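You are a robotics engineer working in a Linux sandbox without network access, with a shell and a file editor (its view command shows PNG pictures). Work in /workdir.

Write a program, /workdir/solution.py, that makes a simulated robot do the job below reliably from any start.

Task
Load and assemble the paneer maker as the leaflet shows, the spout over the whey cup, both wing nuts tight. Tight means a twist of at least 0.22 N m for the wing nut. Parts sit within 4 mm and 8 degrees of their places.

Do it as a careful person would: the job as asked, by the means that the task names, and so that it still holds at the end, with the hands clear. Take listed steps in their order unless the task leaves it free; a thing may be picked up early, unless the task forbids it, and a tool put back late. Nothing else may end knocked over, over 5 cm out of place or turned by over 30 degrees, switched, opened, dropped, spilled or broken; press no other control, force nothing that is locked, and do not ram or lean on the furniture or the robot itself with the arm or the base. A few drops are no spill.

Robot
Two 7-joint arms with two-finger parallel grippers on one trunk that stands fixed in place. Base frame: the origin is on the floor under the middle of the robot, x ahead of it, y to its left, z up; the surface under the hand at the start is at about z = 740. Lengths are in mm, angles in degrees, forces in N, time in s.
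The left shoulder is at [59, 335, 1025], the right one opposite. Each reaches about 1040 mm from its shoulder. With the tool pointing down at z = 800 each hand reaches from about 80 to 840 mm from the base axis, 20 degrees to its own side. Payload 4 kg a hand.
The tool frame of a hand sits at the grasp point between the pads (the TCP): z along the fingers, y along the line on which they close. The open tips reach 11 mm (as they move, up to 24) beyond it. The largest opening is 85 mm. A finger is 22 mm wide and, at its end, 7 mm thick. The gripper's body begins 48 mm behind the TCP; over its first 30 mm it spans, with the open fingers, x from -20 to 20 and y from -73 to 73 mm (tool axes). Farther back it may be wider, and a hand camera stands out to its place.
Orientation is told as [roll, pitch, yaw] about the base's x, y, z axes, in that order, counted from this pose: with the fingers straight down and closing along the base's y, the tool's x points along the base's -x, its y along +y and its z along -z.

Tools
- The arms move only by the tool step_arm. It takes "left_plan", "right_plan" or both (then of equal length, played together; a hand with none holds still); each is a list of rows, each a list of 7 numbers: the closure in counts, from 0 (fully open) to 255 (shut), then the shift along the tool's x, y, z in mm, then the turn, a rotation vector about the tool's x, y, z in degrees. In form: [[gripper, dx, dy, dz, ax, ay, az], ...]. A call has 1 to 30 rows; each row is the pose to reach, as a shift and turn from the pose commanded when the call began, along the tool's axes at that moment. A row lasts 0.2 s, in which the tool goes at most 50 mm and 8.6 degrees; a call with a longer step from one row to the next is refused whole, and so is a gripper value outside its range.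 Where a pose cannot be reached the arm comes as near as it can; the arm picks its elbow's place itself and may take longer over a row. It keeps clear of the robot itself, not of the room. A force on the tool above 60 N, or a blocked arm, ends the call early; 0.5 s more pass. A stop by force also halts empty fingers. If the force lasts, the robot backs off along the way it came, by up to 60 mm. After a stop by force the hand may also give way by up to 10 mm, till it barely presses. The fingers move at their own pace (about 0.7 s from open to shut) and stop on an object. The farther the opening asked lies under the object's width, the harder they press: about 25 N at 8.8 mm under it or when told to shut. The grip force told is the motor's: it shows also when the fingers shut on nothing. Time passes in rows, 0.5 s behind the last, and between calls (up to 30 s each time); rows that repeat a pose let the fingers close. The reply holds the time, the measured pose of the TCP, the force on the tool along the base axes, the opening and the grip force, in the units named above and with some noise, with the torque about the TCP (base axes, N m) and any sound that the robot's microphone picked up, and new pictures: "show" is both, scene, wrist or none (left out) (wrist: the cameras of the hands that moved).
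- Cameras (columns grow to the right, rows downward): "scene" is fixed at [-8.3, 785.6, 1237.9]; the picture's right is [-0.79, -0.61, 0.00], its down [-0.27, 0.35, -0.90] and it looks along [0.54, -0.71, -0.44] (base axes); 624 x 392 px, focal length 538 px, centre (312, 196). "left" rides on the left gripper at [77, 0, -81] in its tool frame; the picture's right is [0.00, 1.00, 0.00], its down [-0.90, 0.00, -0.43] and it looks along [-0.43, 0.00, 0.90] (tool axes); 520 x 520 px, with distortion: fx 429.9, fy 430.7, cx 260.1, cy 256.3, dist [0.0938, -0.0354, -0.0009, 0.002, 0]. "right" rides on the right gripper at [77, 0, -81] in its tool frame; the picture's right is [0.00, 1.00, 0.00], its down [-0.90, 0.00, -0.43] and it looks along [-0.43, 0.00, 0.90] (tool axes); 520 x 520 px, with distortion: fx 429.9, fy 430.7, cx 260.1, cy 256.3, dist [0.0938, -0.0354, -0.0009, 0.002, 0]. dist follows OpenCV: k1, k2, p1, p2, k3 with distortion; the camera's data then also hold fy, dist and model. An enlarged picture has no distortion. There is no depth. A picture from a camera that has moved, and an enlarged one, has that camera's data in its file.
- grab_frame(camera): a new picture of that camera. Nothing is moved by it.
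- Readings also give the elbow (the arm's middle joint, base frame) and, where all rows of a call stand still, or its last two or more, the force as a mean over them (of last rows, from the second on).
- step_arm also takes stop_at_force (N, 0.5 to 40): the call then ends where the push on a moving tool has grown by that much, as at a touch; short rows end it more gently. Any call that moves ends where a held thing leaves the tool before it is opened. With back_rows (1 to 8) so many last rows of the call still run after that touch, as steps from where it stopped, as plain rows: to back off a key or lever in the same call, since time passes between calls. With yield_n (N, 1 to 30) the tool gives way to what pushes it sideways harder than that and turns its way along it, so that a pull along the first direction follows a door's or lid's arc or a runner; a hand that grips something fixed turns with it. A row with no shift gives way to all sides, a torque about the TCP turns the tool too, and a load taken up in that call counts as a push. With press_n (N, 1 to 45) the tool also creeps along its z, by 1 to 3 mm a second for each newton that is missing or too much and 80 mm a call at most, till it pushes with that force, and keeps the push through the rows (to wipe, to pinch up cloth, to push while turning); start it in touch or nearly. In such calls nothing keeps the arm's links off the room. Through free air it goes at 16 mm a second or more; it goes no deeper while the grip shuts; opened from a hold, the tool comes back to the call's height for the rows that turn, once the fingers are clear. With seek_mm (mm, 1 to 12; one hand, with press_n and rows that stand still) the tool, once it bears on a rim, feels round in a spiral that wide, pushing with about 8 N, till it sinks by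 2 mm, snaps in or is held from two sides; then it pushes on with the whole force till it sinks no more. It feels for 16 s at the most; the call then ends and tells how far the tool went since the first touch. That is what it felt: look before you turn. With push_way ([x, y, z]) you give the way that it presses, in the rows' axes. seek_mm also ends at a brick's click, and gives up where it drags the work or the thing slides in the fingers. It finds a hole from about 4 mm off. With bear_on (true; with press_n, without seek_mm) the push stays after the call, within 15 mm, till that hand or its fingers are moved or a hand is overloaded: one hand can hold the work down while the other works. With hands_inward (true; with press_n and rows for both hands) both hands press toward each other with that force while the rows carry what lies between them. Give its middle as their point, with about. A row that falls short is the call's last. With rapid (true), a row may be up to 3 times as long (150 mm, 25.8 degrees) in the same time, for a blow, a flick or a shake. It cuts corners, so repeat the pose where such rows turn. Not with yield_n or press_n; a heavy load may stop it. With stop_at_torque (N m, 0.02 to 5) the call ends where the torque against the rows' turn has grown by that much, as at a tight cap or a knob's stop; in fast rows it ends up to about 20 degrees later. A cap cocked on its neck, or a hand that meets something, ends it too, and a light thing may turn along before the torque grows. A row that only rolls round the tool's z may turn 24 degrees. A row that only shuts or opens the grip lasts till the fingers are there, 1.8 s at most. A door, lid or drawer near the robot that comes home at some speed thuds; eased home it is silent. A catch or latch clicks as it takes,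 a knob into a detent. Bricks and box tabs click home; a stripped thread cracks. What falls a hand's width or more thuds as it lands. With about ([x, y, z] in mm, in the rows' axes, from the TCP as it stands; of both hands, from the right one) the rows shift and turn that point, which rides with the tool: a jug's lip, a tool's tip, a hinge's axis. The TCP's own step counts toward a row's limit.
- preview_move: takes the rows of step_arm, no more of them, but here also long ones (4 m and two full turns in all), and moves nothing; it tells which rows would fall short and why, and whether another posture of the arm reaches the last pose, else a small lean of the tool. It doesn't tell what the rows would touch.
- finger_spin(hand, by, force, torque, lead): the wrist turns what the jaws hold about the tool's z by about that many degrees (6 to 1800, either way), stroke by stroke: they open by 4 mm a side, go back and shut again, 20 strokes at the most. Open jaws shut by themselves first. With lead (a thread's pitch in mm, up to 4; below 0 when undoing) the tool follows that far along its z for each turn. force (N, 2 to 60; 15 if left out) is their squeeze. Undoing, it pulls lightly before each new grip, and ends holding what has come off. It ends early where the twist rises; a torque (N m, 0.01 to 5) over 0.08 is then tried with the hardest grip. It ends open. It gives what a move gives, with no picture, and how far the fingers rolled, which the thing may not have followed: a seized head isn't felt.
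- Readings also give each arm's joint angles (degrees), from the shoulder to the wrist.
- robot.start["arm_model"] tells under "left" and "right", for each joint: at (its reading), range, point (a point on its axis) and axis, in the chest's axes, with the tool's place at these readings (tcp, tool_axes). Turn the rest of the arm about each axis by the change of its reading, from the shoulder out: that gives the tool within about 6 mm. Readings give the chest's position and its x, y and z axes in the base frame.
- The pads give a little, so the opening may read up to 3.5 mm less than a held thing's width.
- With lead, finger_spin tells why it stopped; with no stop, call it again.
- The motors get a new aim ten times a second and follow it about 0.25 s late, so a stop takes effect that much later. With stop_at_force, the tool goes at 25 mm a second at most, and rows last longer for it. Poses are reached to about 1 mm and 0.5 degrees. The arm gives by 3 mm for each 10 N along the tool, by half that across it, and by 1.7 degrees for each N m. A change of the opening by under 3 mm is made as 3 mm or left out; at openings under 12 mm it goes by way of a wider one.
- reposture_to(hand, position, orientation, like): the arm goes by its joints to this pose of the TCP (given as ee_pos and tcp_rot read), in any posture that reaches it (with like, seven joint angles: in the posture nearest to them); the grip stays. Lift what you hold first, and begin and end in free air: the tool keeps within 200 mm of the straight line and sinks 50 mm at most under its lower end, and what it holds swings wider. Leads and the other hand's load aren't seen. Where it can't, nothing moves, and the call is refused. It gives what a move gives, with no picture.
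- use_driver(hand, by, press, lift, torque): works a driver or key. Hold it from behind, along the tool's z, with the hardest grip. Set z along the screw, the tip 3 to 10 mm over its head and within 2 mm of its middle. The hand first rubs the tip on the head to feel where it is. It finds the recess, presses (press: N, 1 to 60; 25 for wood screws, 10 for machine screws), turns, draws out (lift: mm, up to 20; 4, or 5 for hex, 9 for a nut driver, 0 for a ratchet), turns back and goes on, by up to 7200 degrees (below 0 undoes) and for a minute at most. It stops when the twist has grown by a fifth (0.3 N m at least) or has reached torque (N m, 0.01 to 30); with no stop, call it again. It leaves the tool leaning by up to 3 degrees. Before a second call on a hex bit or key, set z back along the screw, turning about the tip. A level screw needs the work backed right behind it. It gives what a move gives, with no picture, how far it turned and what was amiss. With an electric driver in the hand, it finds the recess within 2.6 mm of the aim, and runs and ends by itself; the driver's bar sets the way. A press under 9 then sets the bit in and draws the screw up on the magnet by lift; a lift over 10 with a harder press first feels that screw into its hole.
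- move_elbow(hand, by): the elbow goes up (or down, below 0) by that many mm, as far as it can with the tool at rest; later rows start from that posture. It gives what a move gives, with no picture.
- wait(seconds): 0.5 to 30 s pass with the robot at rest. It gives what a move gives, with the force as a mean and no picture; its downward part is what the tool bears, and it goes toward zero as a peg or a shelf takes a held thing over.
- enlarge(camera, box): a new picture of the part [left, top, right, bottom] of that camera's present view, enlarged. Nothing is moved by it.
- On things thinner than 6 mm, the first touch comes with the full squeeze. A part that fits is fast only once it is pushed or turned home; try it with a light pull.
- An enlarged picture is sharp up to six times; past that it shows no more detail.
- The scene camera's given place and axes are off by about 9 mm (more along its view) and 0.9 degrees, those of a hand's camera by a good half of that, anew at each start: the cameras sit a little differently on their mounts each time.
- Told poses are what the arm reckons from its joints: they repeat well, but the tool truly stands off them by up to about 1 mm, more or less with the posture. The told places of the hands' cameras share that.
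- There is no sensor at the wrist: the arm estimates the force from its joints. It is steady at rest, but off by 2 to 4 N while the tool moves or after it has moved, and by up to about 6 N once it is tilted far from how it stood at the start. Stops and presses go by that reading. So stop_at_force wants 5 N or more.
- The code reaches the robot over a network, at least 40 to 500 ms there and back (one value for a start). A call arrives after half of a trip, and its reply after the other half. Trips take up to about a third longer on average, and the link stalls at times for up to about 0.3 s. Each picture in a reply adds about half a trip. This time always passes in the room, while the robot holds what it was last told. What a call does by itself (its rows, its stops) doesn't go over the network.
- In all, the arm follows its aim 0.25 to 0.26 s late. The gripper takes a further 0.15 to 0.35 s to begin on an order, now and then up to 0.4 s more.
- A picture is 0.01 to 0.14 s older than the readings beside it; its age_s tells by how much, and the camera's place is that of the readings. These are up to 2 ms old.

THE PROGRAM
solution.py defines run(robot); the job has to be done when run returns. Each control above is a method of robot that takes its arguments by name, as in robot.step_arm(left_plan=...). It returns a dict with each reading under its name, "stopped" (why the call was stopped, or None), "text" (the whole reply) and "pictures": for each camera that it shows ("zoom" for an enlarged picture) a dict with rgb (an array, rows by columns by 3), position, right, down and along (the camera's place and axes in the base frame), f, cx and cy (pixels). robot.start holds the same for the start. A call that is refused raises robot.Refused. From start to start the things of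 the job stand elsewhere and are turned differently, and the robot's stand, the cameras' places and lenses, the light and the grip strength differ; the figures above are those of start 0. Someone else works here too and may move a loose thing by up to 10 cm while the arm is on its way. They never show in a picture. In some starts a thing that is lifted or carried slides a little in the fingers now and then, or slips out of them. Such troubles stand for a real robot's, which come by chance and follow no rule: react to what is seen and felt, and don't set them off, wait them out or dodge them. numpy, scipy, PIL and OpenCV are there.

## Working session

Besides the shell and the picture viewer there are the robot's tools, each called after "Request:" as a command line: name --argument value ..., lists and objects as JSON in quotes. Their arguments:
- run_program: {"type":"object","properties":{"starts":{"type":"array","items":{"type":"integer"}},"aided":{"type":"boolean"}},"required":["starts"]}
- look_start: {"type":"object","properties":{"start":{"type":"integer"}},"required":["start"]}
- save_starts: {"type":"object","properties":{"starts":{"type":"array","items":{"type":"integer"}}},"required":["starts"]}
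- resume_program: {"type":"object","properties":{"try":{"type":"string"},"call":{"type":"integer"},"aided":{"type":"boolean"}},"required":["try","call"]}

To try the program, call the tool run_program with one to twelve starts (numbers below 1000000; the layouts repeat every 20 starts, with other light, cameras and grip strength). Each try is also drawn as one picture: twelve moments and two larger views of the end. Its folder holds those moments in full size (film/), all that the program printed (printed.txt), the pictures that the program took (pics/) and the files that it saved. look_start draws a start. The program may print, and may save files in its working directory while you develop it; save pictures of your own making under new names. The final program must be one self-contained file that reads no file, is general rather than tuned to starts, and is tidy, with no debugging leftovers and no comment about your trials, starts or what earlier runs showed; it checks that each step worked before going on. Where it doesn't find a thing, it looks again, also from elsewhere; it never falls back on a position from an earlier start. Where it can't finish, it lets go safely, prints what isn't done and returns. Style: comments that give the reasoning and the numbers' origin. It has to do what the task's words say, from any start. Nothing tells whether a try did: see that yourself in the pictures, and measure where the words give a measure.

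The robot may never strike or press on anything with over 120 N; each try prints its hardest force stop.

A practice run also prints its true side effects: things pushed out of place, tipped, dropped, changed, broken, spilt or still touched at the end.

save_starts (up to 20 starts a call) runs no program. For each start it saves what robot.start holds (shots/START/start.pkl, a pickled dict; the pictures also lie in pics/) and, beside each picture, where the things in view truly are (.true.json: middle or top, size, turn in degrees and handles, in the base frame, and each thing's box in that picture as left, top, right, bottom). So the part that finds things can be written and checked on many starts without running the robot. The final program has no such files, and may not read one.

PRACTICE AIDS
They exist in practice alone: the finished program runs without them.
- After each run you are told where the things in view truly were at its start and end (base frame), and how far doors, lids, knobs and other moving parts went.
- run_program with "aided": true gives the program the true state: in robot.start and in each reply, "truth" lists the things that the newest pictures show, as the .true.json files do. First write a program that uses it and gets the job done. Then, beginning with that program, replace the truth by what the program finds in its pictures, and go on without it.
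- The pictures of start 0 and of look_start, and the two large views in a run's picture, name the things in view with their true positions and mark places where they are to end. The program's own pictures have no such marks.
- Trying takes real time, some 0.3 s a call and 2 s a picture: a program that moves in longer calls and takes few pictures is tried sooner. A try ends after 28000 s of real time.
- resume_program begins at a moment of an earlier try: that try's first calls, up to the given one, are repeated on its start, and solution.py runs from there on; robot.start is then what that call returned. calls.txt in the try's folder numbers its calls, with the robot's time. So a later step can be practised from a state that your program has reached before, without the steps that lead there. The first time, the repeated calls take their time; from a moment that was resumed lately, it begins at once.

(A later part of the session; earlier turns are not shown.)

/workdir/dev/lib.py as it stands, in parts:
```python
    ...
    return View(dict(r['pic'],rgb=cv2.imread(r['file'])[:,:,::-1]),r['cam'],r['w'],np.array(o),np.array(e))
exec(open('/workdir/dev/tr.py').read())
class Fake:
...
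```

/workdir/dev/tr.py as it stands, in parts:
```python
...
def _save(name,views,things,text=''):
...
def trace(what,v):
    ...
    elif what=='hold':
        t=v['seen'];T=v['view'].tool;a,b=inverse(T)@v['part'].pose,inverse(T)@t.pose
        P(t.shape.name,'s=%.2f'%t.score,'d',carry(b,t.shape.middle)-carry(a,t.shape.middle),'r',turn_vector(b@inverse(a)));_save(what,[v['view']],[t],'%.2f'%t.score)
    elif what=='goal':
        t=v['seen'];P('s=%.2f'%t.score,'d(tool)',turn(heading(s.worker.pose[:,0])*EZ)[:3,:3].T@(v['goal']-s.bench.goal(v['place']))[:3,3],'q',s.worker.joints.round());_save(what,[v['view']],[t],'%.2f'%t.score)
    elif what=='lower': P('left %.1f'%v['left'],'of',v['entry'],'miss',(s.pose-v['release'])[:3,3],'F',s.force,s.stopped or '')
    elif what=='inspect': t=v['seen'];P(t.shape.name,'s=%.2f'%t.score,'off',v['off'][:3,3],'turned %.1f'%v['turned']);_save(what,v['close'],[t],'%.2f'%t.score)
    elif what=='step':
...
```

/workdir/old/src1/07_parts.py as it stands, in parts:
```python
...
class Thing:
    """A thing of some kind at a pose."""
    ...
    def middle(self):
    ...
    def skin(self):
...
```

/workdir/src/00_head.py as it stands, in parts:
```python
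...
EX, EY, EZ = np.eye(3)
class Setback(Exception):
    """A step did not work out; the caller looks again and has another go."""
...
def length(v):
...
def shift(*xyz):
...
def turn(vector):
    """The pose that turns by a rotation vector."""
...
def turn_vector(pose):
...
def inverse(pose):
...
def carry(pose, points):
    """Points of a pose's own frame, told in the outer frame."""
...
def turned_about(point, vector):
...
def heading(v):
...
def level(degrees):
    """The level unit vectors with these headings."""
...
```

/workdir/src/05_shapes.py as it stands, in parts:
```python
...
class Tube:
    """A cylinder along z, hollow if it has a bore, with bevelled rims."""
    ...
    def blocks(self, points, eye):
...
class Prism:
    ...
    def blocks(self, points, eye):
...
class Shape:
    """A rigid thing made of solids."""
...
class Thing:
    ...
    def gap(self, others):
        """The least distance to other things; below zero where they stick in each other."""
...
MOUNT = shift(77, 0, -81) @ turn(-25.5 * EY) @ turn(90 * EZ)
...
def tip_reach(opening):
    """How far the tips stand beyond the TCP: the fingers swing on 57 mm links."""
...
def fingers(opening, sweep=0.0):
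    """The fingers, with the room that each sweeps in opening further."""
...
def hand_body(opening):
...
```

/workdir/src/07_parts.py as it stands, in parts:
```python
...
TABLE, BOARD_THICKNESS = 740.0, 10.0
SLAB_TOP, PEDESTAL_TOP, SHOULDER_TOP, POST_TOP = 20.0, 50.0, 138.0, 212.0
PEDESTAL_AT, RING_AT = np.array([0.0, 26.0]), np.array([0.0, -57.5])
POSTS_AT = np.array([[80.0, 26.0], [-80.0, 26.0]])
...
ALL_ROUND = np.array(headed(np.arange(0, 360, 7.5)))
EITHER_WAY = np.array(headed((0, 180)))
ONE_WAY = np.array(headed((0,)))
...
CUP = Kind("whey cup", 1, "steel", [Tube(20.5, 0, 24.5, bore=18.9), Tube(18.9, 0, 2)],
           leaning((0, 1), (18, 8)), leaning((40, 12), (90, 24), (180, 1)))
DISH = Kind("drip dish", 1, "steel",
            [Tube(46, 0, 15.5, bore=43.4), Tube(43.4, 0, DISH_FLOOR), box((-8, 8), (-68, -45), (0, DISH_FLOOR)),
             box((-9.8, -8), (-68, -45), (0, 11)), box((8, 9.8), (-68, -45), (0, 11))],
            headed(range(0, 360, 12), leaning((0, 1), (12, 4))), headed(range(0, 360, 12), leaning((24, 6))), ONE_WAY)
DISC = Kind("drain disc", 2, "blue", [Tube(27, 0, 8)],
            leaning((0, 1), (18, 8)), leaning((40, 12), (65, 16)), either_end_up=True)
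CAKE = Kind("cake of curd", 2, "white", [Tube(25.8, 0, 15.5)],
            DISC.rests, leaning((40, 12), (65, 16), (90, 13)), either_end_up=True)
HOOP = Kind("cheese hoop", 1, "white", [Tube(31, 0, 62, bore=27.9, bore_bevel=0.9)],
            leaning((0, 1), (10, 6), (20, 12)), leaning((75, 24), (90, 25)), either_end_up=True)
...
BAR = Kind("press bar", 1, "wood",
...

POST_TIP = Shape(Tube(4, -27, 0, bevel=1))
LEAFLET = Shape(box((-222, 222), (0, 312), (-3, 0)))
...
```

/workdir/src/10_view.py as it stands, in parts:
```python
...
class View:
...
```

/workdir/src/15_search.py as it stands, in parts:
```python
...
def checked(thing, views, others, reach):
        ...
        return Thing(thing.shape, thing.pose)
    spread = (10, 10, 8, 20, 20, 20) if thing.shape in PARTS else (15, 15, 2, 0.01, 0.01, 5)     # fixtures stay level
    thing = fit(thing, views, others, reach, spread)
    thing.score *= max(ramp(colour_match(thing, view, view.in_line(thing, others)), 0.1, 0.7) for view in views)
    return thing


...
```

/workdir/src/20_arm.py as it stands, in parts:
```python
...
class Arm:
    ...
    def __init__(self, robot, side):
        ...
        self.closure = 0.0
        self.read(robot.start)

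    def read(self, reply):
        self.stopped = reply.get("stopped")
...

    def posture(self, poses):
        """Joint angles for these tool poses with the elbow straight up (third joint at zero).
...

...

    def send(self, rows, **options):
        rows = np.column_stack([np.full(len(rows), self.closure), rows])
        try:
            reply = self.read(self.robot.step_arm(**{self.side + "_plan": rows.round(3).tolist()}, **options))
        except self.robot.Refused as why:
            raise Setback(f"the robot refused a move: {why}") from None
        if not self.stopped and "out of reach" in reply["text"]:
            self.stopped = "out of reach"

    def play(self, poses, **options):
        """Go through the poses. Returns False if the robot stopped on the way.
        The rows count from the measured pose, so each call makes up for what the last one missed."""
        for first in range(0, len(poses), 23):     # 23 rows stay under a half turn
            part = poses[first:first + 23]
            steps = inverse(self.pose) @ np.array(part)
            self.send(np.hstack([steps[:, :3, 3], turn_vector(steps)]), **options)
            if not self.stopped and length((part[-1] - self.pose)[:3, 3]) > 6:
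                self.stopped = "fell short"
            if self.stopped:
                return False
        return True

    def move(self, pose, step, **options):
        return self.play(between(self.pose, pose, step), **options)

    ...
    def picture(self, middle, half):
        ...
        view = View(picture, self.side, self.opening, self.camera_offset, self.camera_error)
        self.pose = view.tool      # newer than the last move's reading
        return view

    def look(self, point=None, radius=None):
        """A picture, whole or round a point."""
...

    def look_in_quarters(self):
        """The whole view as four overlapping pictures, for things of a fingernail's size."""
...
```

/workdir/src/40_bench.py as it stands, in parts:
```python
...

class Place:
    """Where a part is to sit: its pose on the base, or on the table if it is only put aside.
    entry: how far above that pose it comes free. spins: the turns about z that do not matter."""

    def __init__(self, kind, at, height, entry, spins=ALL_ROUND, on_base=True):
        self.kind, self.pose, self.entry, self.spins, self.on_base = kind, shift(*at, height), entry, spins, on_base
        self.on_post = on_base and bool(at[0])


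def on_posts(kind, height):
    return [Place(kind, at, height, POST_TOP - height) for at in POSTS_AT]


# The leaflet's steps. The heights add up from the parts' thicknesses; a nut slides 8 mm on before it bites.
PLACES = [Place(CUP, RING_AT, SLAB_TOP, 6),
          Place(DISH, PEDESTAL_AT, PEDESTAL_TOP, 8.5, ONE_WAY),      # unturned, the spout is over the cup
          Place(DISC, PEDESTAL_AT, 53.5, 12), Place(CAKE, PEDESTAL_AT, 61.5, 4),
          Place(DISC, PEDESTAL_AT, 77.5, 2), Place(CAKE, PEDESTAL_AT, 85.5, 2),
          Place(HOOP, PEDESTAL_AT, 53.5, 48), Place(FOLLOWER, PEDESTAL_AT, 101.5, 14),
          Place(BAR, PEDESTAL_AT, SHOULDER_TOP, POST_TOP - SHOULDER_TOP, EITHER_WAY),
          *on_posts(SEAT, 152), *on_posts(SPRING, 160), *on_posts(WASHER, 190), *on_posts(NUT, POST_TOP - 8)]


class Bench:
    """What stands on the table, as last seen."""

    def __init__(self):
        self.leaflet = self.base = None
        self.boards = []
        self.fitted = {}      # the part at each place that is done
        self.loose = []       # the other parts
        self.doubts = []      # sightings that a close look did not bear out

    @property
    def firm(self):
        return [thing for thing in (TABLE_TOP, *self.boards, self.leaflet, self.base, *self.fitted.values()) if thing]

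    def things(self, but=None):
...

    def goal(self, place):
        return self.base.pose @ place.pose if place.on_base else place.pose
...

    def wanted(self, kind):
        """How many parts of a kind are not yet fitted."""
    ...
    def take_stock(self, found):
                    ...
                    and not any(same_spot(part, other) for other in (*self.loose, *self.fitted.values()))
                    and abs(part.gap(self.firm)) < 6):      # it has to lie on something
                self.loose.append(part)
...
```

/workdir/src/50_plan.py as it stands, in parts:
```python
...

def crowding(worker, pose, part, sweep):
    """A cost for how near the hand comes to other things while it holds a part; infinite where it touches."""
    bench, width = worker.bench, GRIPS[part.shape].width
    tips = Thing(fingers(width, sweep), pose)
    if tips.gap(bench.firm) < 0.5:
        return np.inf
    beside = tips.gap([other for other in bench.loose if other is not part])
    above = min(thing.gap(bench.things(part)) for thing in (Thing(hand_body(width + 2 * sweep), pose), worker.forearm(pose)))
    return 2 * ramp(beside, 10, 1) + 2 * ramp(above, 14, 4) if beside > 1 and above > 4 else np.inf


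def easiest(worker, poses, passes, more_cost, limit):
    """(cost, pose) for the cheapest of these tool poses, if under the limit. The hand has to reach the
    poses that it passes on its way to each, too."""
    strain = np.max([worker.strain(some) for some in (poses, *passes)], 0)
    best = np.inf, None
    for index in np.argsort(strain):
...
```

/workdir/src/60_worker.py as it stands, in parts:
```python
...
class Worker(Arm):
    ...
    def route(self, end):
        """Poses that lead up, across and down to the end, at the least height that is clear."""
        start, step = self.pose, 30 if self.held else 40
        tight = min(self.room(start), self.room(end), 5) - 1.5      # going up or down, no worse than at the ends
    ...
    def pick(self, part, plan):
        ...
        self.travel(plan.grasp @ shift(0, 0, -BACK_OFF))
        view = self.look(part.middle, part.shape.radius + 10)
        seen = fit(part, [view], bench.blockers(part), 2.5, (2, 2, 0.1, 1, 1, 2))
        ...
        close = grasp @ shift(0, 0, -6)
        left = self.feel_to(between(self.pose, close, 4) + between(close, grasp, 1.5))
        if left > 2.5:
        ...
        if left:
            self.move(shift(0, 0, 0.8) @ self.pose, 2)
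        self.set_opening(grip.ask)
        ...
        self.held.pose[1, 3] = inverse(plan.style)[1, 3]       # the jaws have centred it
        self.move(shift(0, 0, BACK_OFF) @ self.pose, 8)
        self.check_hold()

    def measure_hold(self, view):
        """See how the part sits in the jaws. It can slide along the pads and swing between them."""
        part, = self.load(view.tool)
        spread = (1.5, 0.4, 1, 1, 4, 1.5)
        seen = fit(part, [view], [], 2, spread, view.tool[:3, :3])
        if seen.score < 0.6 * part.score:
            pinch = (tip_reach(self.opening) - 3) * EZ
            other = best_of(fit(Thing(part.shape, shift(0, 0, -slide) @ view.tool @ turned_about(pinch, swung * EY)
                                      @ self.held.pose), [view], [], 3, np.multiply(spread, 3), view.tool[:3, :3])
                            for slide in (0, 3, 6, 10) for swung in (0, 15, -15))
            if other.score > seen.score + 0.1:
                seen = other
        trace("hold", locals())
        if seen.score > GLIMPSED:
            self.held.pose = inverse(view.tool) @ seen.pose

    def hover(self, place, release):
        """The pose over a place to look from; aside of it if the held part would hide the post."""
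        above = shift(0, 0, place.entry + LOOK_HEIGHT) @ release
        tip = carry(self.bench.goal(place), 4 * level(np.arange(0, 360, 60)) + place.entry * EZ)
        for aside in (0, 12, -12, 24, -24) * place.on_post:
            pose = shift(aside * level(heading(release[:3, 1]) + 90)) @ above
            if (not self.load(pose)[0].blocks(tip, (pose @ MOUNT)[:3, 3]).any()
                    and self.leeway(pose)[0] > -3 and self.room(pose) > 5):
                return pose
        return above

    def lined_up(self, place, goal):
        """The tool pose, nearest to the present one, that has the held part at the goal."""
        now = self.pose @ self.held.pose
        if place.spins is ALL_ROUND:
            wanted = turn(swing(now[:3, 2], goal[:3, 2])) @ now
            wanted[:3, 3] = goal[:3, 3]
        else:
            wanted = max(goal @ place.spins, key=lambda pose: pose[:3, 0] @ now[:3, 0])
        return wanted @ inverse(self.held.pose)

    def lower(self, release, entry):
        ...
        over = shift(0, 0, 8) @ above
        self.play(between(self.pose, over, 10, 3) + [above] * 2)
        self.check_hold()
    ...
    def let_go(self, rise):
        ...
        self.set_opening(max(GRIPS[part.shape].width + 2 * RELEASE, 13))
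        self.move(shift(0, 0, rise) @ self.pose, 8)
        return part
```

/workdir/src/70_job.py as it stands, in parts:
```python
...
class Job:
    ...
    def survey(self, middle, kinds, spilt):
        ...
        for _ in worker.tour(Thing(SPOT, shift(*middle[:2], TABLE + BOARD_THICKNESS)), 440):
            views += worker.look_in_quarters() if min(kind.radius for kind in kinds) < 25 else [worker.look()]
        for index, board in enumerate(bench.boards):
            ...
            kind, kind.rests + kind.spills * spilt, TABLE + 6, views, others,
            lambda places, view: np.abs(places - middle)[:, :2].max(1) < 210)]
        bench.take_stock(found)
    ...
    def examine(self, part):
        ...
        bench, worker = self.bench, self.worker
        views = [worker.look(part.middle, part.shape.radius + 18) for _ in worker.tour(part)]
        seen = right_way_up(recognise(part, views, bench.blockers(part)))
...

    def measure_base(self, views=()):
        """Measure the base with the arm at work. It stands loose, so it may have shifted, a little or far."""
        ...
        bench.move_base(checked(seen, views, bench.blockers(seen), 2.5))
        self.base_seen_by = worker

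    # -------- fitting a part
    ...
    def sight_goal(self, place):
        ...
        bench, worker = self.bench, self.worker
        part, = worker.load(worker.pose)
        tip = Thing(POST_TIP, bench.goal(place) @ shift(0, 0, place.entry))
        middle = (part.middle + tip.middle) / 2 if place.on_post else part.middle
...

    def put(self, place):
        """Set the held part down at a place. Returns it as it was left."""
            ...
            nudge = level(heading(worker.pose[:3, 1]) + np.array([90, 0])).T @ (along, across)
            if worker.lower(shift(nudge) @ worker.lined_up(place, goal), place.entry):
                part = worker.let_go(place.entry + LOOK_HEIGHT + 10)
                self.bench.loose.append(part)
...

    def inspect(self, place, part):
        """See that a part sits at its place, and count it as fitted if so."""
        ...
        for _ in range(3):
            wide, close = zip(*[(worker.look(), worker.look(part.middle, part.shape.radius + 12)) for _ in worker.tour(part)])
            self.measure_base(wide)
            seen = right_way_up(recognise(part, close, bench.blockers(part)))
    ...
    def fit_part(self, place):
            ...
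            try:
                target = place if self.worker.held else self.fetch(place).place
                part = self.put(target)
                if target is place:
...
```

View /workdir/tmp/o.png

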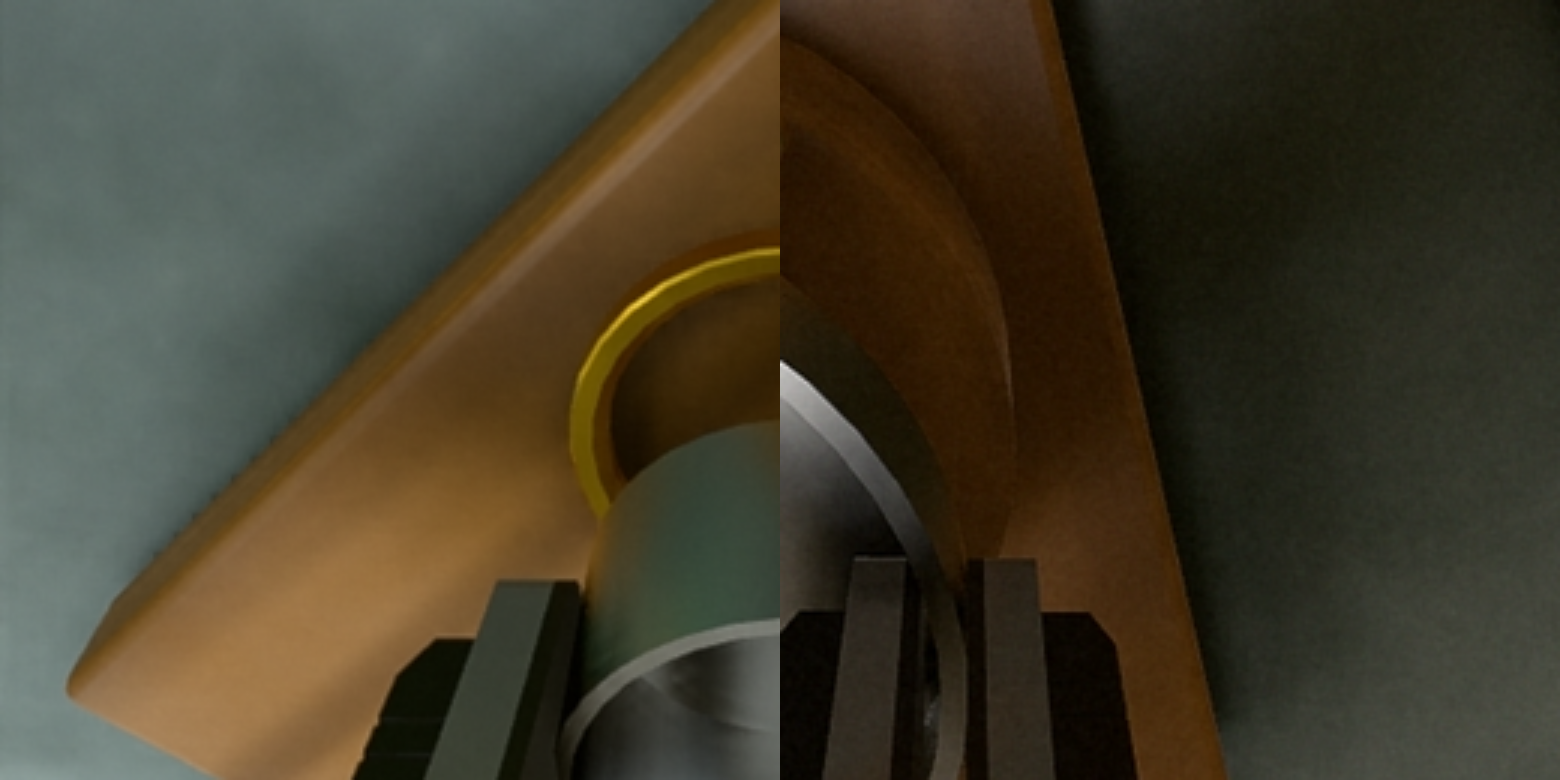

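```bash
cd /workdir && python3 - <<'E'
def edit(f,*pairs):
    s=open(f).read()
    for a,b in zip(pairs[::2],pairs[1::2]):
        if isinstance(a,tuple):
            i=s.index(a[0]);j=s.index(a[1],i) if a[1] else len(s);s=s[:i]+b+s[j:]
        else:
            assert a in s,(f,a);s=s.replace(a,b)
    open(f,'w').write(s)
import inspect
open('tmp/ed.py','w').write('''def edit(f,*pairs):
    s=open(f).read()
    for a,b in zip(pairs[::2],pairs[1::2]):
        if isinstance(a,tuple):
            i=s.index(a[0]);j=s.index(a[1],i) if a[1] else len(s);s=s[:i]+b+s[j:]
        else:
            assert a in s,(f,a);s=s.replace(a,b)
    open(f,'w').write(s)
''')
edit('src/20_arm.py',
"        self.read(robot.start)\n","        self.read(robot.start)\n        self.aim = self.pose\n",
"    def posture(self, poses):",'''    def trim_aim(self):
        """Rows count from the commanded pose, which is not told. The tool comes to rest some 0.3 mm off it,
        anew each time, so the aim is reckoned along and only drawn gently toward the readings."""
        rest = inverse(self.aim) @ self.pose
        self.aim = self.aim @ shift(0.2 * rest[:3, 3]) @ turn(0.4 * turn_vector(rest))

    def posture(self, poses):''',
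("    def send(self","    def move(self"),'''    def send(self, rows, **options):
        """One call of step_arm, with rows of shift and turn."""
        plan = np.column_stack([np.full(len(rows), self.closure), rows]).round(3).tolist()
        try:
            reply = self.read(self.robot.step_arm(**{self.side + "_plan": plan}, **options))
        except self.robot.Refused as why:
            raise Setback(f"the robot refused a move: {why}") from None
        self.aim = self.aim @ shift(rows[-1][:3]) @ turn(rows[-1][3:])
        if not self.stopped and ("out of reach" in reply["text"] or length((self.aim - self.pose)[:3, 3]) > 5):
            self.stopped = "it fell short"
        if self.stopped:
            self.aim = self.pose
        self.trim_aim()

    def play(self, poses, **options):
        """Go through the poses. Returns False if the robot stopped on the way."""
        for first in range(0, len(poses), 23):     # 23 rows stay under a half turn
            steps = inverse(self.aim) @ np.array(poses[first:first + 23])
            self.send(np.hstack([steps[:, :3, 3], turn_vector(steps)]), **options)
            if self.stopped:
                return False
        return True

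''',
"between(self.pose, pose, step), **","between(self.aim, pose, step), **",
"            return False\n        return not self.stopped","            return False\n        self.aim = self.pose if self.stopped else pose\n        return not self.stopped",
"        self.pose = view.tool      # newer than the last move's reading\n","        self.pose = view.tool      # newer than the last move's reading\n        self.trim_aim()\n",
("    def look(self, point","    def look_in_quarters"),'''    def look(self, things=(), margin=0.0):
        """A picture of the whole view, or of some things with a margin (mm) round them."""
        if not things:
            return self.picture(np.zeros(2), FRAME // 2)
        camera = self.pose @ MOUNT @ shift(self.camera_error[:3]) @ turn(self.camera_error[3:])
        local = carry(inverse(camera), np.vstack([thing.skin for thing in things]))
        scale = FOCAL / np.maximum(local[:, 2:], 1.0)
        low, high = (FRAME / 2 + end(scale * (local[:, :2] + out), 0) for end, out in ((np.min, -margin), (np.max, margin)))
        return self.picture(np.round((low + high) / 2),
                            int(np.clip(max(high - low) / 2, FRAME / 12, FRAME / 2)))      # sharp up to six times

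''')
edit('src/07_parts.py',
"POST_TIP = Shape(","RING = Shape(Tube(25.5, 0, 6, bore=22.6))\nPOST_TIP = Shape(")
edit('src/15_search.py',
("    spread = (10, 10, 8","    thing.score *="),'''    if thing.shape in PARTS:
        thing = fit(thing, views, others, reach, (10, 10, 8, 20, 20, 20))
    else:      # base and boards stand level on the table
        thing = fit(Thing(thing.shape, shift(*thing.pose[:2, 3], TABLE) @ turn(heading(thing.pose[:, 0]) * EZ)),
                    views, others, reach, (15, 15, 0.05, 0.01, 0.01, 5))
''')
edit('src/40_bench.py',
("class Place:","class Bench"),'''class Place:
    """Where something is to sit: its pose on the base, or on the table if it is only put aside.
    entry: how far above that pose it comes free. guides: the places of the things that it is centred on.
    spins: the turns about z that do not matter."""

    def __init__(self, kind, at, height, entry=0, guides=(), spins=ALL_ROUND, on_base=True):
        self.kind, self.pose, self.entry = kind, shift(*at, height), entry
        self.guides, self.spins, self.on_base = guides, spins, on_base


# Features of the base that are sharper to see than its rounded wood.
AT_RING = Place(RING, RING_AT, SLAB_TOP)
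AT_TIPS = [Place(POST_TIP, at, POST_TOP) for at in POSTS_AT]


def leaflet_steps():
    """The places in the leaflet's order. The heights add up from the parts' thicknesses."""
    def on_posts(kind, height):
        return [Place(kind, at, height, POST_TOP - height, [tip]) for at, tip in zip(POSTS_AT, AT_TIPS)]

    cup = Place(CUP, RING_AT, SLAB_TOP + 2.5, 4, [AT_RING])
    dish = Place(DISH, PEDESTAL_AT, PEDESTAL_TOP, 8.5, spins=ONE_WAY)      # unturned, the spout is over the cup
    first = Place(DISC, PEDESTAL_AT, 53.5, 12, [dish])
    second = Place(DISC, PEDESTAL_AT, 77.5, 2, [first])
    hoop = Place(HOOP, PEDESTAL_AT, 53.5, 48, [first, second])      # it clears the discs by just 0.9 mm
    return [cup, dish, first, Place(CAKE, PEDESTAL_AT, 61.5, 4, [first]),
            second, Place(CAKE, PEDESTAL_AT, 85.5, 2, [first, second]),
            hoop, Place(FOLLOWER, PEDESTAL_AT, 101.5, 14, [hoop]),
            Place(BAR, PEDESTAL_AT, SHOULDER_TOP, POST_TOP - SHOULDER_TOP, AT_TIPS, EITHER_WAY),
            *on_posts(SEAT, 152), *on_posts(SPRING, 160), *on_posts(WASHER, 190),
            *on_posts(NUT, POST_TOP - 8)]      # a nut slides 8 mm onto its post before the thread begins


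PLACES = leaflet_steps()


''',
"        self.fitted = {}      # the part","        self.marks = {}       # the base's features, by their places\n        self.fitted = {}      # the part",
("    def goal(self","    def wanted"),'''    def guides(self, place):
        return [(self.marks | self.fitted)[guide] for guide in place.guides]

    def goal(self, place):
        if not place.on_base:
            return place.pose
        goal = self.base.pose @ place.pose
        if place.guides:
            goal[:2, 3] = np.mean([guide.middle[:2] for guide in self.guides(place)], 0)
        return goal

    def move_base(self, base):
        for thing in (*self.marks.values(), *self.fitted.values()):
            thing.pose = base.pose @ inverse(self.base.pose) @ thing.pose
        self.base = base

''',
"and abs(part.gap(self.firm)) < 6)","and abs(part.gap(self.firm)) < 9)")
edit('src/50_plan.py',
("def crowding(","def easiest"),'''def crowding(worker, pose, part, sweep):
    """A cost for how near the hand comes to other things while it holds a part; infinite where it touches."""
    bench, width = worker.bench, GRIPS[part.shape].width
    slack = 2.0 * (part is worker.held)      # the plan's margins are there to be used once the part is in hand
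    tips = Thing(fingers(width, sweep), pose)
    under = tips.gap(bench.firm)
    if under + slack < 0.5:
        return np.inf
    beside = tips.gap([other for other in bench.loose if other is not part])
    above = min(thing.gap(bench.things(part)) for thing in (Thing(hand_body(width + 2 * sweep), pose), worker.forearm(pose)))
    if beside < 1 or above + slack < 4:
        return np.inf
    return 2 * (ramp(under, 0.5, -1.5) + ramp(beside, 10, 1) + ramp(above, 14, 2))


''')
edit('src/60_worker.py',
"start, step = self.pose, 30","start, step = self.aim, 30",
"self.look(part.middle, part.shape.radius + 10)","self.look([part], 10)",
"between(self.pose, close, 4)","between(self.aim, close, 4)",
"self.move(shift(0, 0, 0.8) @ self.pose, 2)","self.move(shift(0, 0, 0.8) @ self.aim, 2)",
"self.move(shift(0, 0, BACK_OFF) @ self.pose, 8)","self.move(shift(0, 0, BACK_OFF) @ self.aim, 8)",
"between(self.pose, over, 10, 3)","between(self.aim, over, 10, 3)",
"self.move(shift(0, 0, rise) @ self.pose, 8)","self.move(shift(0, 0, rise) @ self.aim, 8)",
("    def measure_hold","    def lined_up"),'''    def measure_hold(self, view):
        """See how the part sits in the jaws. It can slide along the pads and swing between them."""
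        held, grip = self.held, GRIPS[self.held.shape]
        squashed = np.diag([1, self.opening / grip.width if grip.soft else 1, 1, 1]) @ held.pose
        pinch = (tip_reach(self.opening) - 3) * EZ

        def fitted(slide, swung, freedom):
            pose = shift(0, 0, -slide) @ view.tool @ turned_about(pinch, swung * EY) @ squashed
            return fit(Thing(held.shape, pose), [view], [], 1.5 + freedom / 2,
                       freedom * np.array([1, 0.4, 0.6, 0.6, 2, 1]), view.tool[:3, :3])

        seen = fitted(0, 0, 1)
        if seen.score < 0.6 * held.score:
            other = best_of(fitted(slide, swung, 4) for slide in (0, 3, 6, 10) for swung in (0, 15, -15))
            if other.score > 1.4 * seen.score + 0.05:
                seen = other
        trace("hold", locals())
        if seen.score > GLIMPSED:
            held.pose = inverse(view.tool) @ seen.pose @ inverse(squashed) @ held.pose

    def hover(self, place, release):
        """The pose over a place to look from; aside of it if the held part would hide the guides."""
        above = shift(0, 0, place.entry + LOOK_HEIGHT) @ release
        if not place.guides:
            return above
        tops = np.vstack([guide.skin[guide.shape.skin[:, 2] > guide.shape.skin[:, 2].max() - 1]
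                          for guide in self.bench.guides(place)])
        for aside, direction in itertools.product((0, 12, 24, 36), (90, 270, 0, 180)):
            pose = shift(aside * level(heading(release[:3, 1]) + direction)) @ above
            hidden = np.any([thing.blocks(tops, (pose @ MOUNT)[:3, 3])
                             for thing in (*self.load(pose), Thing(fingers(round(self.opening)), pose))], 0).mean()
            if hidden < (0.1 if place.guides[0] in AT_TIPS else 0.7) and self.leeway(pose)[0] > -3 and self.room(pose) > 5:
                return pose
        return above

''')
edit('src/70_job.py',
"            views += worker.look_in_quarters() if min(kind.radius for kind in kinds) < 25 else [worker.look()]",
"            views += [worker.look()] + (worker.look_in_quarters() if min(kind.radius for kind in kinds) < 25 else [])",
"            lambda places, view: np.abs(places - middle)[:, :2].max(1) < 210)]",
"            lambda places, view: np.abs(places - middle)[:, :2].max(1) < 210)]",
"worker.look(part.middle, part.shape.radius + 18)","worker.look([part], 18)",
"worker.look(part.middle, part.shape.radius + 12)","worker.look([part, *bench.guides(place)], 10)",
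"self.measure_base(wide)","self.measure_base(wide, close)",
"def measure_base(self, views=()):","def measure_base(self, views=(), close=()):",
"        self.base_seen_by = worker\n",'''        for place in (AT_RING, *AT_TIPS):
            mark = bench.marks.setdefault(place, Thing(place.kind, bench.goal(place)))
            others = bench.blockers(bench.base) + worker.load(worker.pose)
            for pair in filter(None, (close, views)):
                if all(view.shows(mark.skin, others).mean() > 0.6 for view in pair):
                    seen = fit(mark, pair, others, 2, (1, 1, 1, 0.01, 0.01, 0.01))
                    bench.marks[place] = seen if seen.score > SEEN else mark
                    trace("mark", locals())
                    break
        self.base_seen_by = worker
''',
("        part, = worker.load(worker.pose)\n        tip =","    def put(self"),'''        guides = bench.guides(place) or [bench.base] * place.on_base
        view = worker.look(worker.load(worker.pose) + guides, 8)
        worker.measure_hold(view)
        if not guides:
            return place.pose
        others = bench.blockers(bench.base) + worker.load(worker.pose)
        spread = (1, 1, 0.3, 0.01, 0.01, 0.01) if place.guides else (0.1, 0.1, 0.01, 0.01, 0.01, 0.01)
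        seen = [fit(guide, [view], others, 2.5, spread) for guide in guides]
        moved = np.average([new.middle - old.middle for new, old in zip(seen, guides)], 0,
                           [new.score ** 2 + 1e-6 for new in seen])
        trace("goal", locals())
        return shift(moved) @ bench.goal(place) if best_of(seen).score > GLIMPSED and length(moved) < 3 else None

''',
("            if worker.lower(shift(nudge)","                part = worker.let_go"),'''            release = shift(nudge) @ worker.lined_up(place, goal)
            if crowding(worker, release, worker.held, 0.0) < np.inf and worker.lower(release, place.entry):
''',
"    def inspect(self",'''    def put_aside(self):
        """Lay the held part on a free spot: upright if the hand can, else as it hangs."""
        bench, worker = self.bench, self.worker
        spots = bench.free_spots(worker.held, (worker.pose + worker.parking)[:3, 3] / 2)
        if not spots:
            raise Setback("there is no free spot on the boards")
        for spot in spots[:12:3]:
            if plan_release(worker, worker.held, inverse(worker.held.pose), spot)[1] is not None:
                return self.put(spot)
        part, = worker.load(worker.aim)
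        lowest = min(thing.skin[:, 2].min() for thing in (part, Thing(fingers(round(worker.opening)), worker.aim),
                                                          Thing(hand_body(round(worker.opening)), worker.aim)))
        release = shift(spots[0].pose[:3, 3] - (*part.middle[:2], lowest - 1)) @ worker.aim
        worker.travel(shift(0, 0, LOOK_HEIGHT) @ release)
        worker.feel_to(between(worker.aim, release, 2))
        bench.loose.append(worker.let_go(BACK_OFF))

    def inspect(self''',
'''                target = place if self.worker.held else self.fetch(place).place
''','''                if self.worker.held:
                    self.put_aside()
                target = self.fetch(place).place
''')
edit('dev/tr.py',
"a,b=inverse(T)@v['part'].pose,inverse(T)@t.pose","a,b=v['squashed'],inverse(T)@t.pose",
("    elif what=='goal':","    elif what=='lower'"),'''    elif what=='goal':
        t=v['seen'];P('s=',*['%.2f'%x.score for x in t],'d(tool)',turn((heading(s.worker.pose[:,1])+90)*EZ)[:3,:3].T@v['moved'],'q',s.worker.joints.round());_save(what,[v['view']],t+s.worker.load(s.worker.pose))
    elif what=='mark': P('s=%.2f'%v['seen'].score,'moved',v['seen'].middle-v['mark'].middle,'at',(inverse(s.bench.base.pose)@v['seen'].pose)[:3,3])
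''')
E
./build.sh dev/rec.py dev/tr.py
```

```text
(no output)
```

Request:
run_program --starts '[0,3,14]'

```text
start 0: the program ran to its end; ended at 598 s after 158 calls; force stops 0; side effects: none; picture: runs/018_start0/film.png
truly, at the start (base frame, mm): paneer maker base middle [468.0, 32.0, 846.0], turned 169.0 degrees; drip dish middle [606.0, 411.0, 759.0], turned -40.0 degrees; whey cup middle [344.0, -166.0, 762.0], turned 71.0 degrees; drain disc middle [378.0, 370.0, 754.0], turned 103.0 degrees; cake of curd middle [474.0, 343.0, 758.0], turned -72.0 degrees; drain disc middle [474.0, 450.0, 754.0], turned -84.0 degrees; cake of curd middle [369.0, 218.0, 758.0], turned 9.0 degrees; cheese hoop middle [561.0, 238.0, 781.0], turned 23.0 degrees; follower middle [451.0, 232.0, 768.0], turned 13.0 degrees; press bar middle [580.0, -236.0, 757.0], turned -76.0 degrees; spring seat middle [319.0, -354.0, 750.0], turned 89.0 degrees; press spring middle [399.0, -175.0, 765.0], turned 130.0 degrees; thick washer middle [477.0, -172.0, 752.0], turned 149.0 degrees; spring seat middle [464.0, -231.0, 754.0], turned -19.0 degrees; press spring middle [512.0, -289.0, 765.0], turned 164.0 degrees; thick washer middle [510.0, -348.0, 752.0], turned -173.0 degrees
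truly, at the end (base frame, mm): paneer maker base middle [468.0, 32.0, 846.0], turned 169.0 degrees; drip dish middle [465.0, 17.0, 798.0], turned 169.0 degrees; whey cup middle [478.0, 89.0, 774.0], turned 83.0 degrees; drain disc middle [378.0, 370.0, 754.0], turned 103.0 degrees; cake of curd middle [474.0, 343.0, 758.0], turned -72.0 degrees; drain disc middle [474.0, 450.0, 754.0], turned -84.0 degrees; cake of curd middle [369.0, 218.0, 758.0], turned 9.0 degrees; cheese hoop middle [561.0, 238.0, 781.0], turned 23.0 degrees; follower middle [451.0, 232.0, 768.0], turned 13.0 degrees; press bar middle [580.0, -236.0, 757.0], turned -76.0 degrees; spring seat middle [319.0, -354.0, 750.0], turned 89.0 degrees; press spring middle [399.0, -175.0, 765.0], turned 130.0 degrees; thick washer middle [477.0, -172.0, 752.0], turned 149.0 degrees; spring seat middle [464.0, -231.0, 754.0], turned -19.0 degrees; press spring middle [512.0, -289.0, 765.0], turned 164.0 degrees; thick washer middle [510.0, -348.0, 752.0], turned -173.0 degrees
8 retries; Not finished: the drain disc could not be fitted.

start 3: the program ran to its end; ended at 510 s after 157 calls; force stops 0; side effects: none; picture: runs/018_start3/film.png
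truly, at the start (base frame, mm): paneer maker base middle [562.0, -78.0, 846.0], turned -75.0 degrees; drip dish middle [698.0, 312.0, 758.0], turned -9.0 degrees; whey cup middle [553.0, -334.0, 762.0], turned 123.0 degrees; drain disc middle [479.0, 109.0, 753.0], turned -138.0 degrees; cake of curd middle [556.0, 335.0, 758.0], turned 175.0 degrees; drain disc middle [486.0, 202.0, 754.0], turned -45.0 degrees; cake of curd middle [462.0, 337.0, 754.0], turned -29.0 degrees; cheese hoop middle [731.0, 141.0, 781.0], turned -9.0 degrees; follower middle [567.0, 129.0, 768.0], turned 90.0 degrees; press bar middle [712.0, -360.0, 757.0], turned -90.0 degrees; spring seat middle [555.0, -276.0, 754.0], turned 162.0 degrees; press spring middle [468.0, -374.0, 755.0], turned 5.0 degrees; thick washer middle [631.0, -305.0, 752.0], turned 29.0 degrees; press spring middle [460.0, -440.0, 755.0], turned 101.0 degrees; wing nut middle [457.0, -331.0, 750.0], turned 91.0 degrees; wing nut middle [563.0, -429.0, 758.0], turned -73.0 degrees
truly, at the end (base frame, mm): paneer maker base middle [562.0, -78.0, 846.0], turned -75.0 degrees; drip dish middle [577.0, -74.0, 798.0], turned -76.0 degrees; whey cup middle [507.0, -93.0, 774.0], turned 144.0 degrees; drain disc middle [479.0, 109.0, 753.0], turned -138.0 degrees; cake of curd middle [556.0, 335.0, 758.0], turned 175.0 degrees; drain disc middle [486.0, 202.0, 754.0], turned -45.0 degrees; cake of curd middle [462.0, 337.0, 754.0], turned -29.0 degrees; cheese hoop middle [731.0, 141.0, 781.0], turned -9.0 degrees; follower middle [567.0, 129.0, 768.0], turned 90.0 degrees; press bar middle [712.0, -360.0, 757.0], turned -90.0 degrees; spring seat middle [555.0, -276.0, 754.0], turned 162.0 degrees; press spring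 middle [468.0, -374.0, 755.0], turned 5.0 degrees; press spring middle [460.0, -440.0, 755.0], turned 101.0 degrees; wing nut middle [457.0, -331.0, 750.0], turned 91.0 degrees; wing nut middle [563.0, -426.0, 758.0], turned -73.0 degrees; curd board middle [619.0, 223.0, 745.0], turned -89.0 degrees
8 retries; Not finished: the drain disc could not be fitted.

start 14: the program ran to its end; ended at 543 s after 160 calls; force stops 0; side effects: none; picture: runs/018_start14/film.png
truly, at the start (base frame, mm): paneer maker base middle [577.0, 16.0, 846.0], turned 149.0 degrees; drip dish middle [703.0, 452.0, 755.0], turned 149.0 degrees; whey cup middle [413.0, -170.0, 758.0], turned 108.0 degrees; drain disc middle [571.0, 212.0, 754.0], turned -56.0 degrees; cake of curd middle [537.0, 424.0, 758.0], turned 33.0 degrees; drain disc middle [469.0, 346.0, 754.0], turned -101.0 degrees; cake of curd middle [547.0, 331.0, 758.0], turned -101.0 degrees; cheese hoop middle [684.0, 272.0, 781.0], turned 110.0 degrees; follower middle [458.0, 229.0, 768.0], turned -106.0 degrees; press bar middle [662.0, -260.0, 757.0], turned -90.0 degrees; spring seat middle [520.0, -166.0, 754.0], turned 149.0 degrees; press spring middle [412.0, -291.0, 755.0], turned -131.0 degrees; thick washer middle [413.0, -235.0, 742.0], turned 34.0 degrees; spring seat middle [545.0, -232.0, 754.0], turned -23.0 degrees; press spring middle [615.0, -194.0, 765.0], turned -86.0 degrees; thick washer middle [713.0, -180.0, 749.0], turned 93.0 degrees
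truly, at the end (base frame, mm): paneer maker base middle [577.0, 16.0, 846.0], turned 149.0 degrees; drip dish middle [570.0, 3.0, 798.0], turned 149.0 degrees; whey cup middle [608.0, 67.0, 774.0], turned -51.0 degrees; drain disc middle [571.0, 212.0, 754.0], turned -56.0 degrees; cake of curd middle [537.0, 424.0, 758.0], turned 33.0 degrees; drain disc middle [469.0, 346.0, 754.0], turned -101.0 degrees; cake of curd middle [547.0, 331.0, 758.0], turned -101.0 degrees; cheese hoop middle [684.0, 272.0, 781.0], turned 110.0 degrees; follower middle [458.0, 229.0, 768.0], turned -106.0 degrees; press bar middle [662.0, -260.0, 757.0], turned -90.0 degrees; spring seat middle [520.0, -166.0, 754.0], turned 149.0 degrees; press spring middle [412.0, -291.0, 755.0], turned -131.0 degrees; thick washer middle [413.0, -235.0, 742.0], turned 34.0 degrees; spring seat middle [545.0, -232.0, 754.0], turned -23.0 degrees; press spring middle [615.0, -194.0, 765.0], turned -86.0 degrees; wing nut middle [582.0, -355.0, 758.0], turned -2.0 degrees
8 retries; Not finished: the drain disc could not be fitted.
```

```bash
cd /workdir && wc -l src/*.py dev/rec.py dev/tr.py dev/lib.py && cat build.sh && tail -30 runs/018_start0/out.txt
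```

```text
   96 src/00_head.py
  239 src/05_shapes.py
   89 src/07_parts.py
  170 src/10_view.py
  123 src/15_search.py
  169 src/20_arm.py
  126 src/30_calib.py
  109 src/40_bench.py
  129 src/50_plan.py
  208 src/60_worker.py
  272 src/70_job.py
   28 dev/rec.py
   59 dev/tr.py
   41 dev/lib.py
 1858 total
#!/bin/bash
# build.sh [dev files...]
cd /workdir; cat src/*.py "$@" > solution.py; python3 -m py_compile solution.py
[103 t277 c30] mark s=0.68 moved [-0.22 -0.67  0.18] at [  0.57 -57.99  19.59]
[103 t277 c30] mark s=0.47 moved [-1.61 -0.47 -0.15] at [ 81.38  25.78 211.76]
[103 t277 c30] mark s=0.27 moved [ 0.03 -0.72 -0.11] at [-79.88  25.73 211.34]
[107 t285 c30] examine drip dish s=0.48 [606.8 410.  759.6] tilt 13 moved [0.11 0.27 1.23] gap 0.4
[107 t285 c32] plan left cost 0.7 direct H [ -0.   -44.7   29.68] lean 0 tilts 13 0 sweep 6.0
[110 t294 c32] pregrasp s=0.44 [-0.95 -0.07  0.04] q [  -8.   64.    6.   42.   -3.   86. -114.]
[112 t301 c32] grip left 0.0 w 4.8 g 22.7 miss [0.4  0.8  0.13] F [1.9 2.  1. ]
[116 t312 c32] hold drip dish s=0.40 d [1.91 0.45 0.17] r [ 0.23 -1.04 -0.19]
[116 t312 c32] goal s= 0.15 d(tool) [-0.01 -0.01  0.  ] q [ 25.  46. -32.  84.  27.  58. -38.]
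[118 t317 c32] lower left 0.0 of 8.5 miss [ 0.36 -0.37  0.38] F [1.5 2.7 0.2] 
[126 t327 c33] base left s=0.37 [468.34  32.11 740.  ] moved [-0.53 -0.49 -0.  ] 0.10
[126 t327 c35] inspect drip dish s=0.39 off [0.37 1.36 1.03] turned 1.1
[126 t327 c35] step ===== 2 drain disc
[130 t339 c36] examine drain disc s=0.78 [378.  368.7 754. ] tilt 1 moved [ 0.84 -0.06 -0.16] gap -0.3
Trying again: there is no way to take the drain disc.
[134 t376 c100] examine drain disc s=0.87 [474.6 448.7 753.7] tilt 0 moved [ 0.29 -0.46 -0.11] gap -0.4
Trying again: there is no way to take the drain disc.
[138 t414 c158] examine drain disc s=0.72 [474.4 449.  753.7] tilt 0 moved [-0.21  0.28  0.02] gap -0.5
Trying again: there is no way to take the drain disc.
[142 t452 c217] examine drain disc s=0.82 [377.8 369.2 753.5] tilt 0 moved [-0.12  0.48 -0.45] gap -0.7
Trying again: there is no way to take the drain disc.
[146 t488 c277] examine drain disc s=0.79 [377.9 369.2 753.4] tilt 1 moved [ 0.1  -0.05 -0.13] gap -0.9
Trying again: there is no way to take the drain disc.
[150 t524 c338] examine drain disc s=0.82 [377.9 369.1 753.4] tilt 1 moved [-0.01 -0.02  0.06] gap -0.8
Trying again: there is no way to take the drain disc.
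[154 t560 c396] examine drain disc s=0.88 [378.  368.8 754. ] tilt 0 moved [ 0.07 -0.32  0.59] gap -0.2
Trying again: there is no way to take the drain disc.
[158 t597 c456] examine drain disc s=0.72 [377.9 369.3 753.4] tilt 0 moved [-0.11  0.53 -0.6 ] gap -0.7
Trying again: there is no way to take the drain disc.
Not finished: the drain disc could not be fitted.
```

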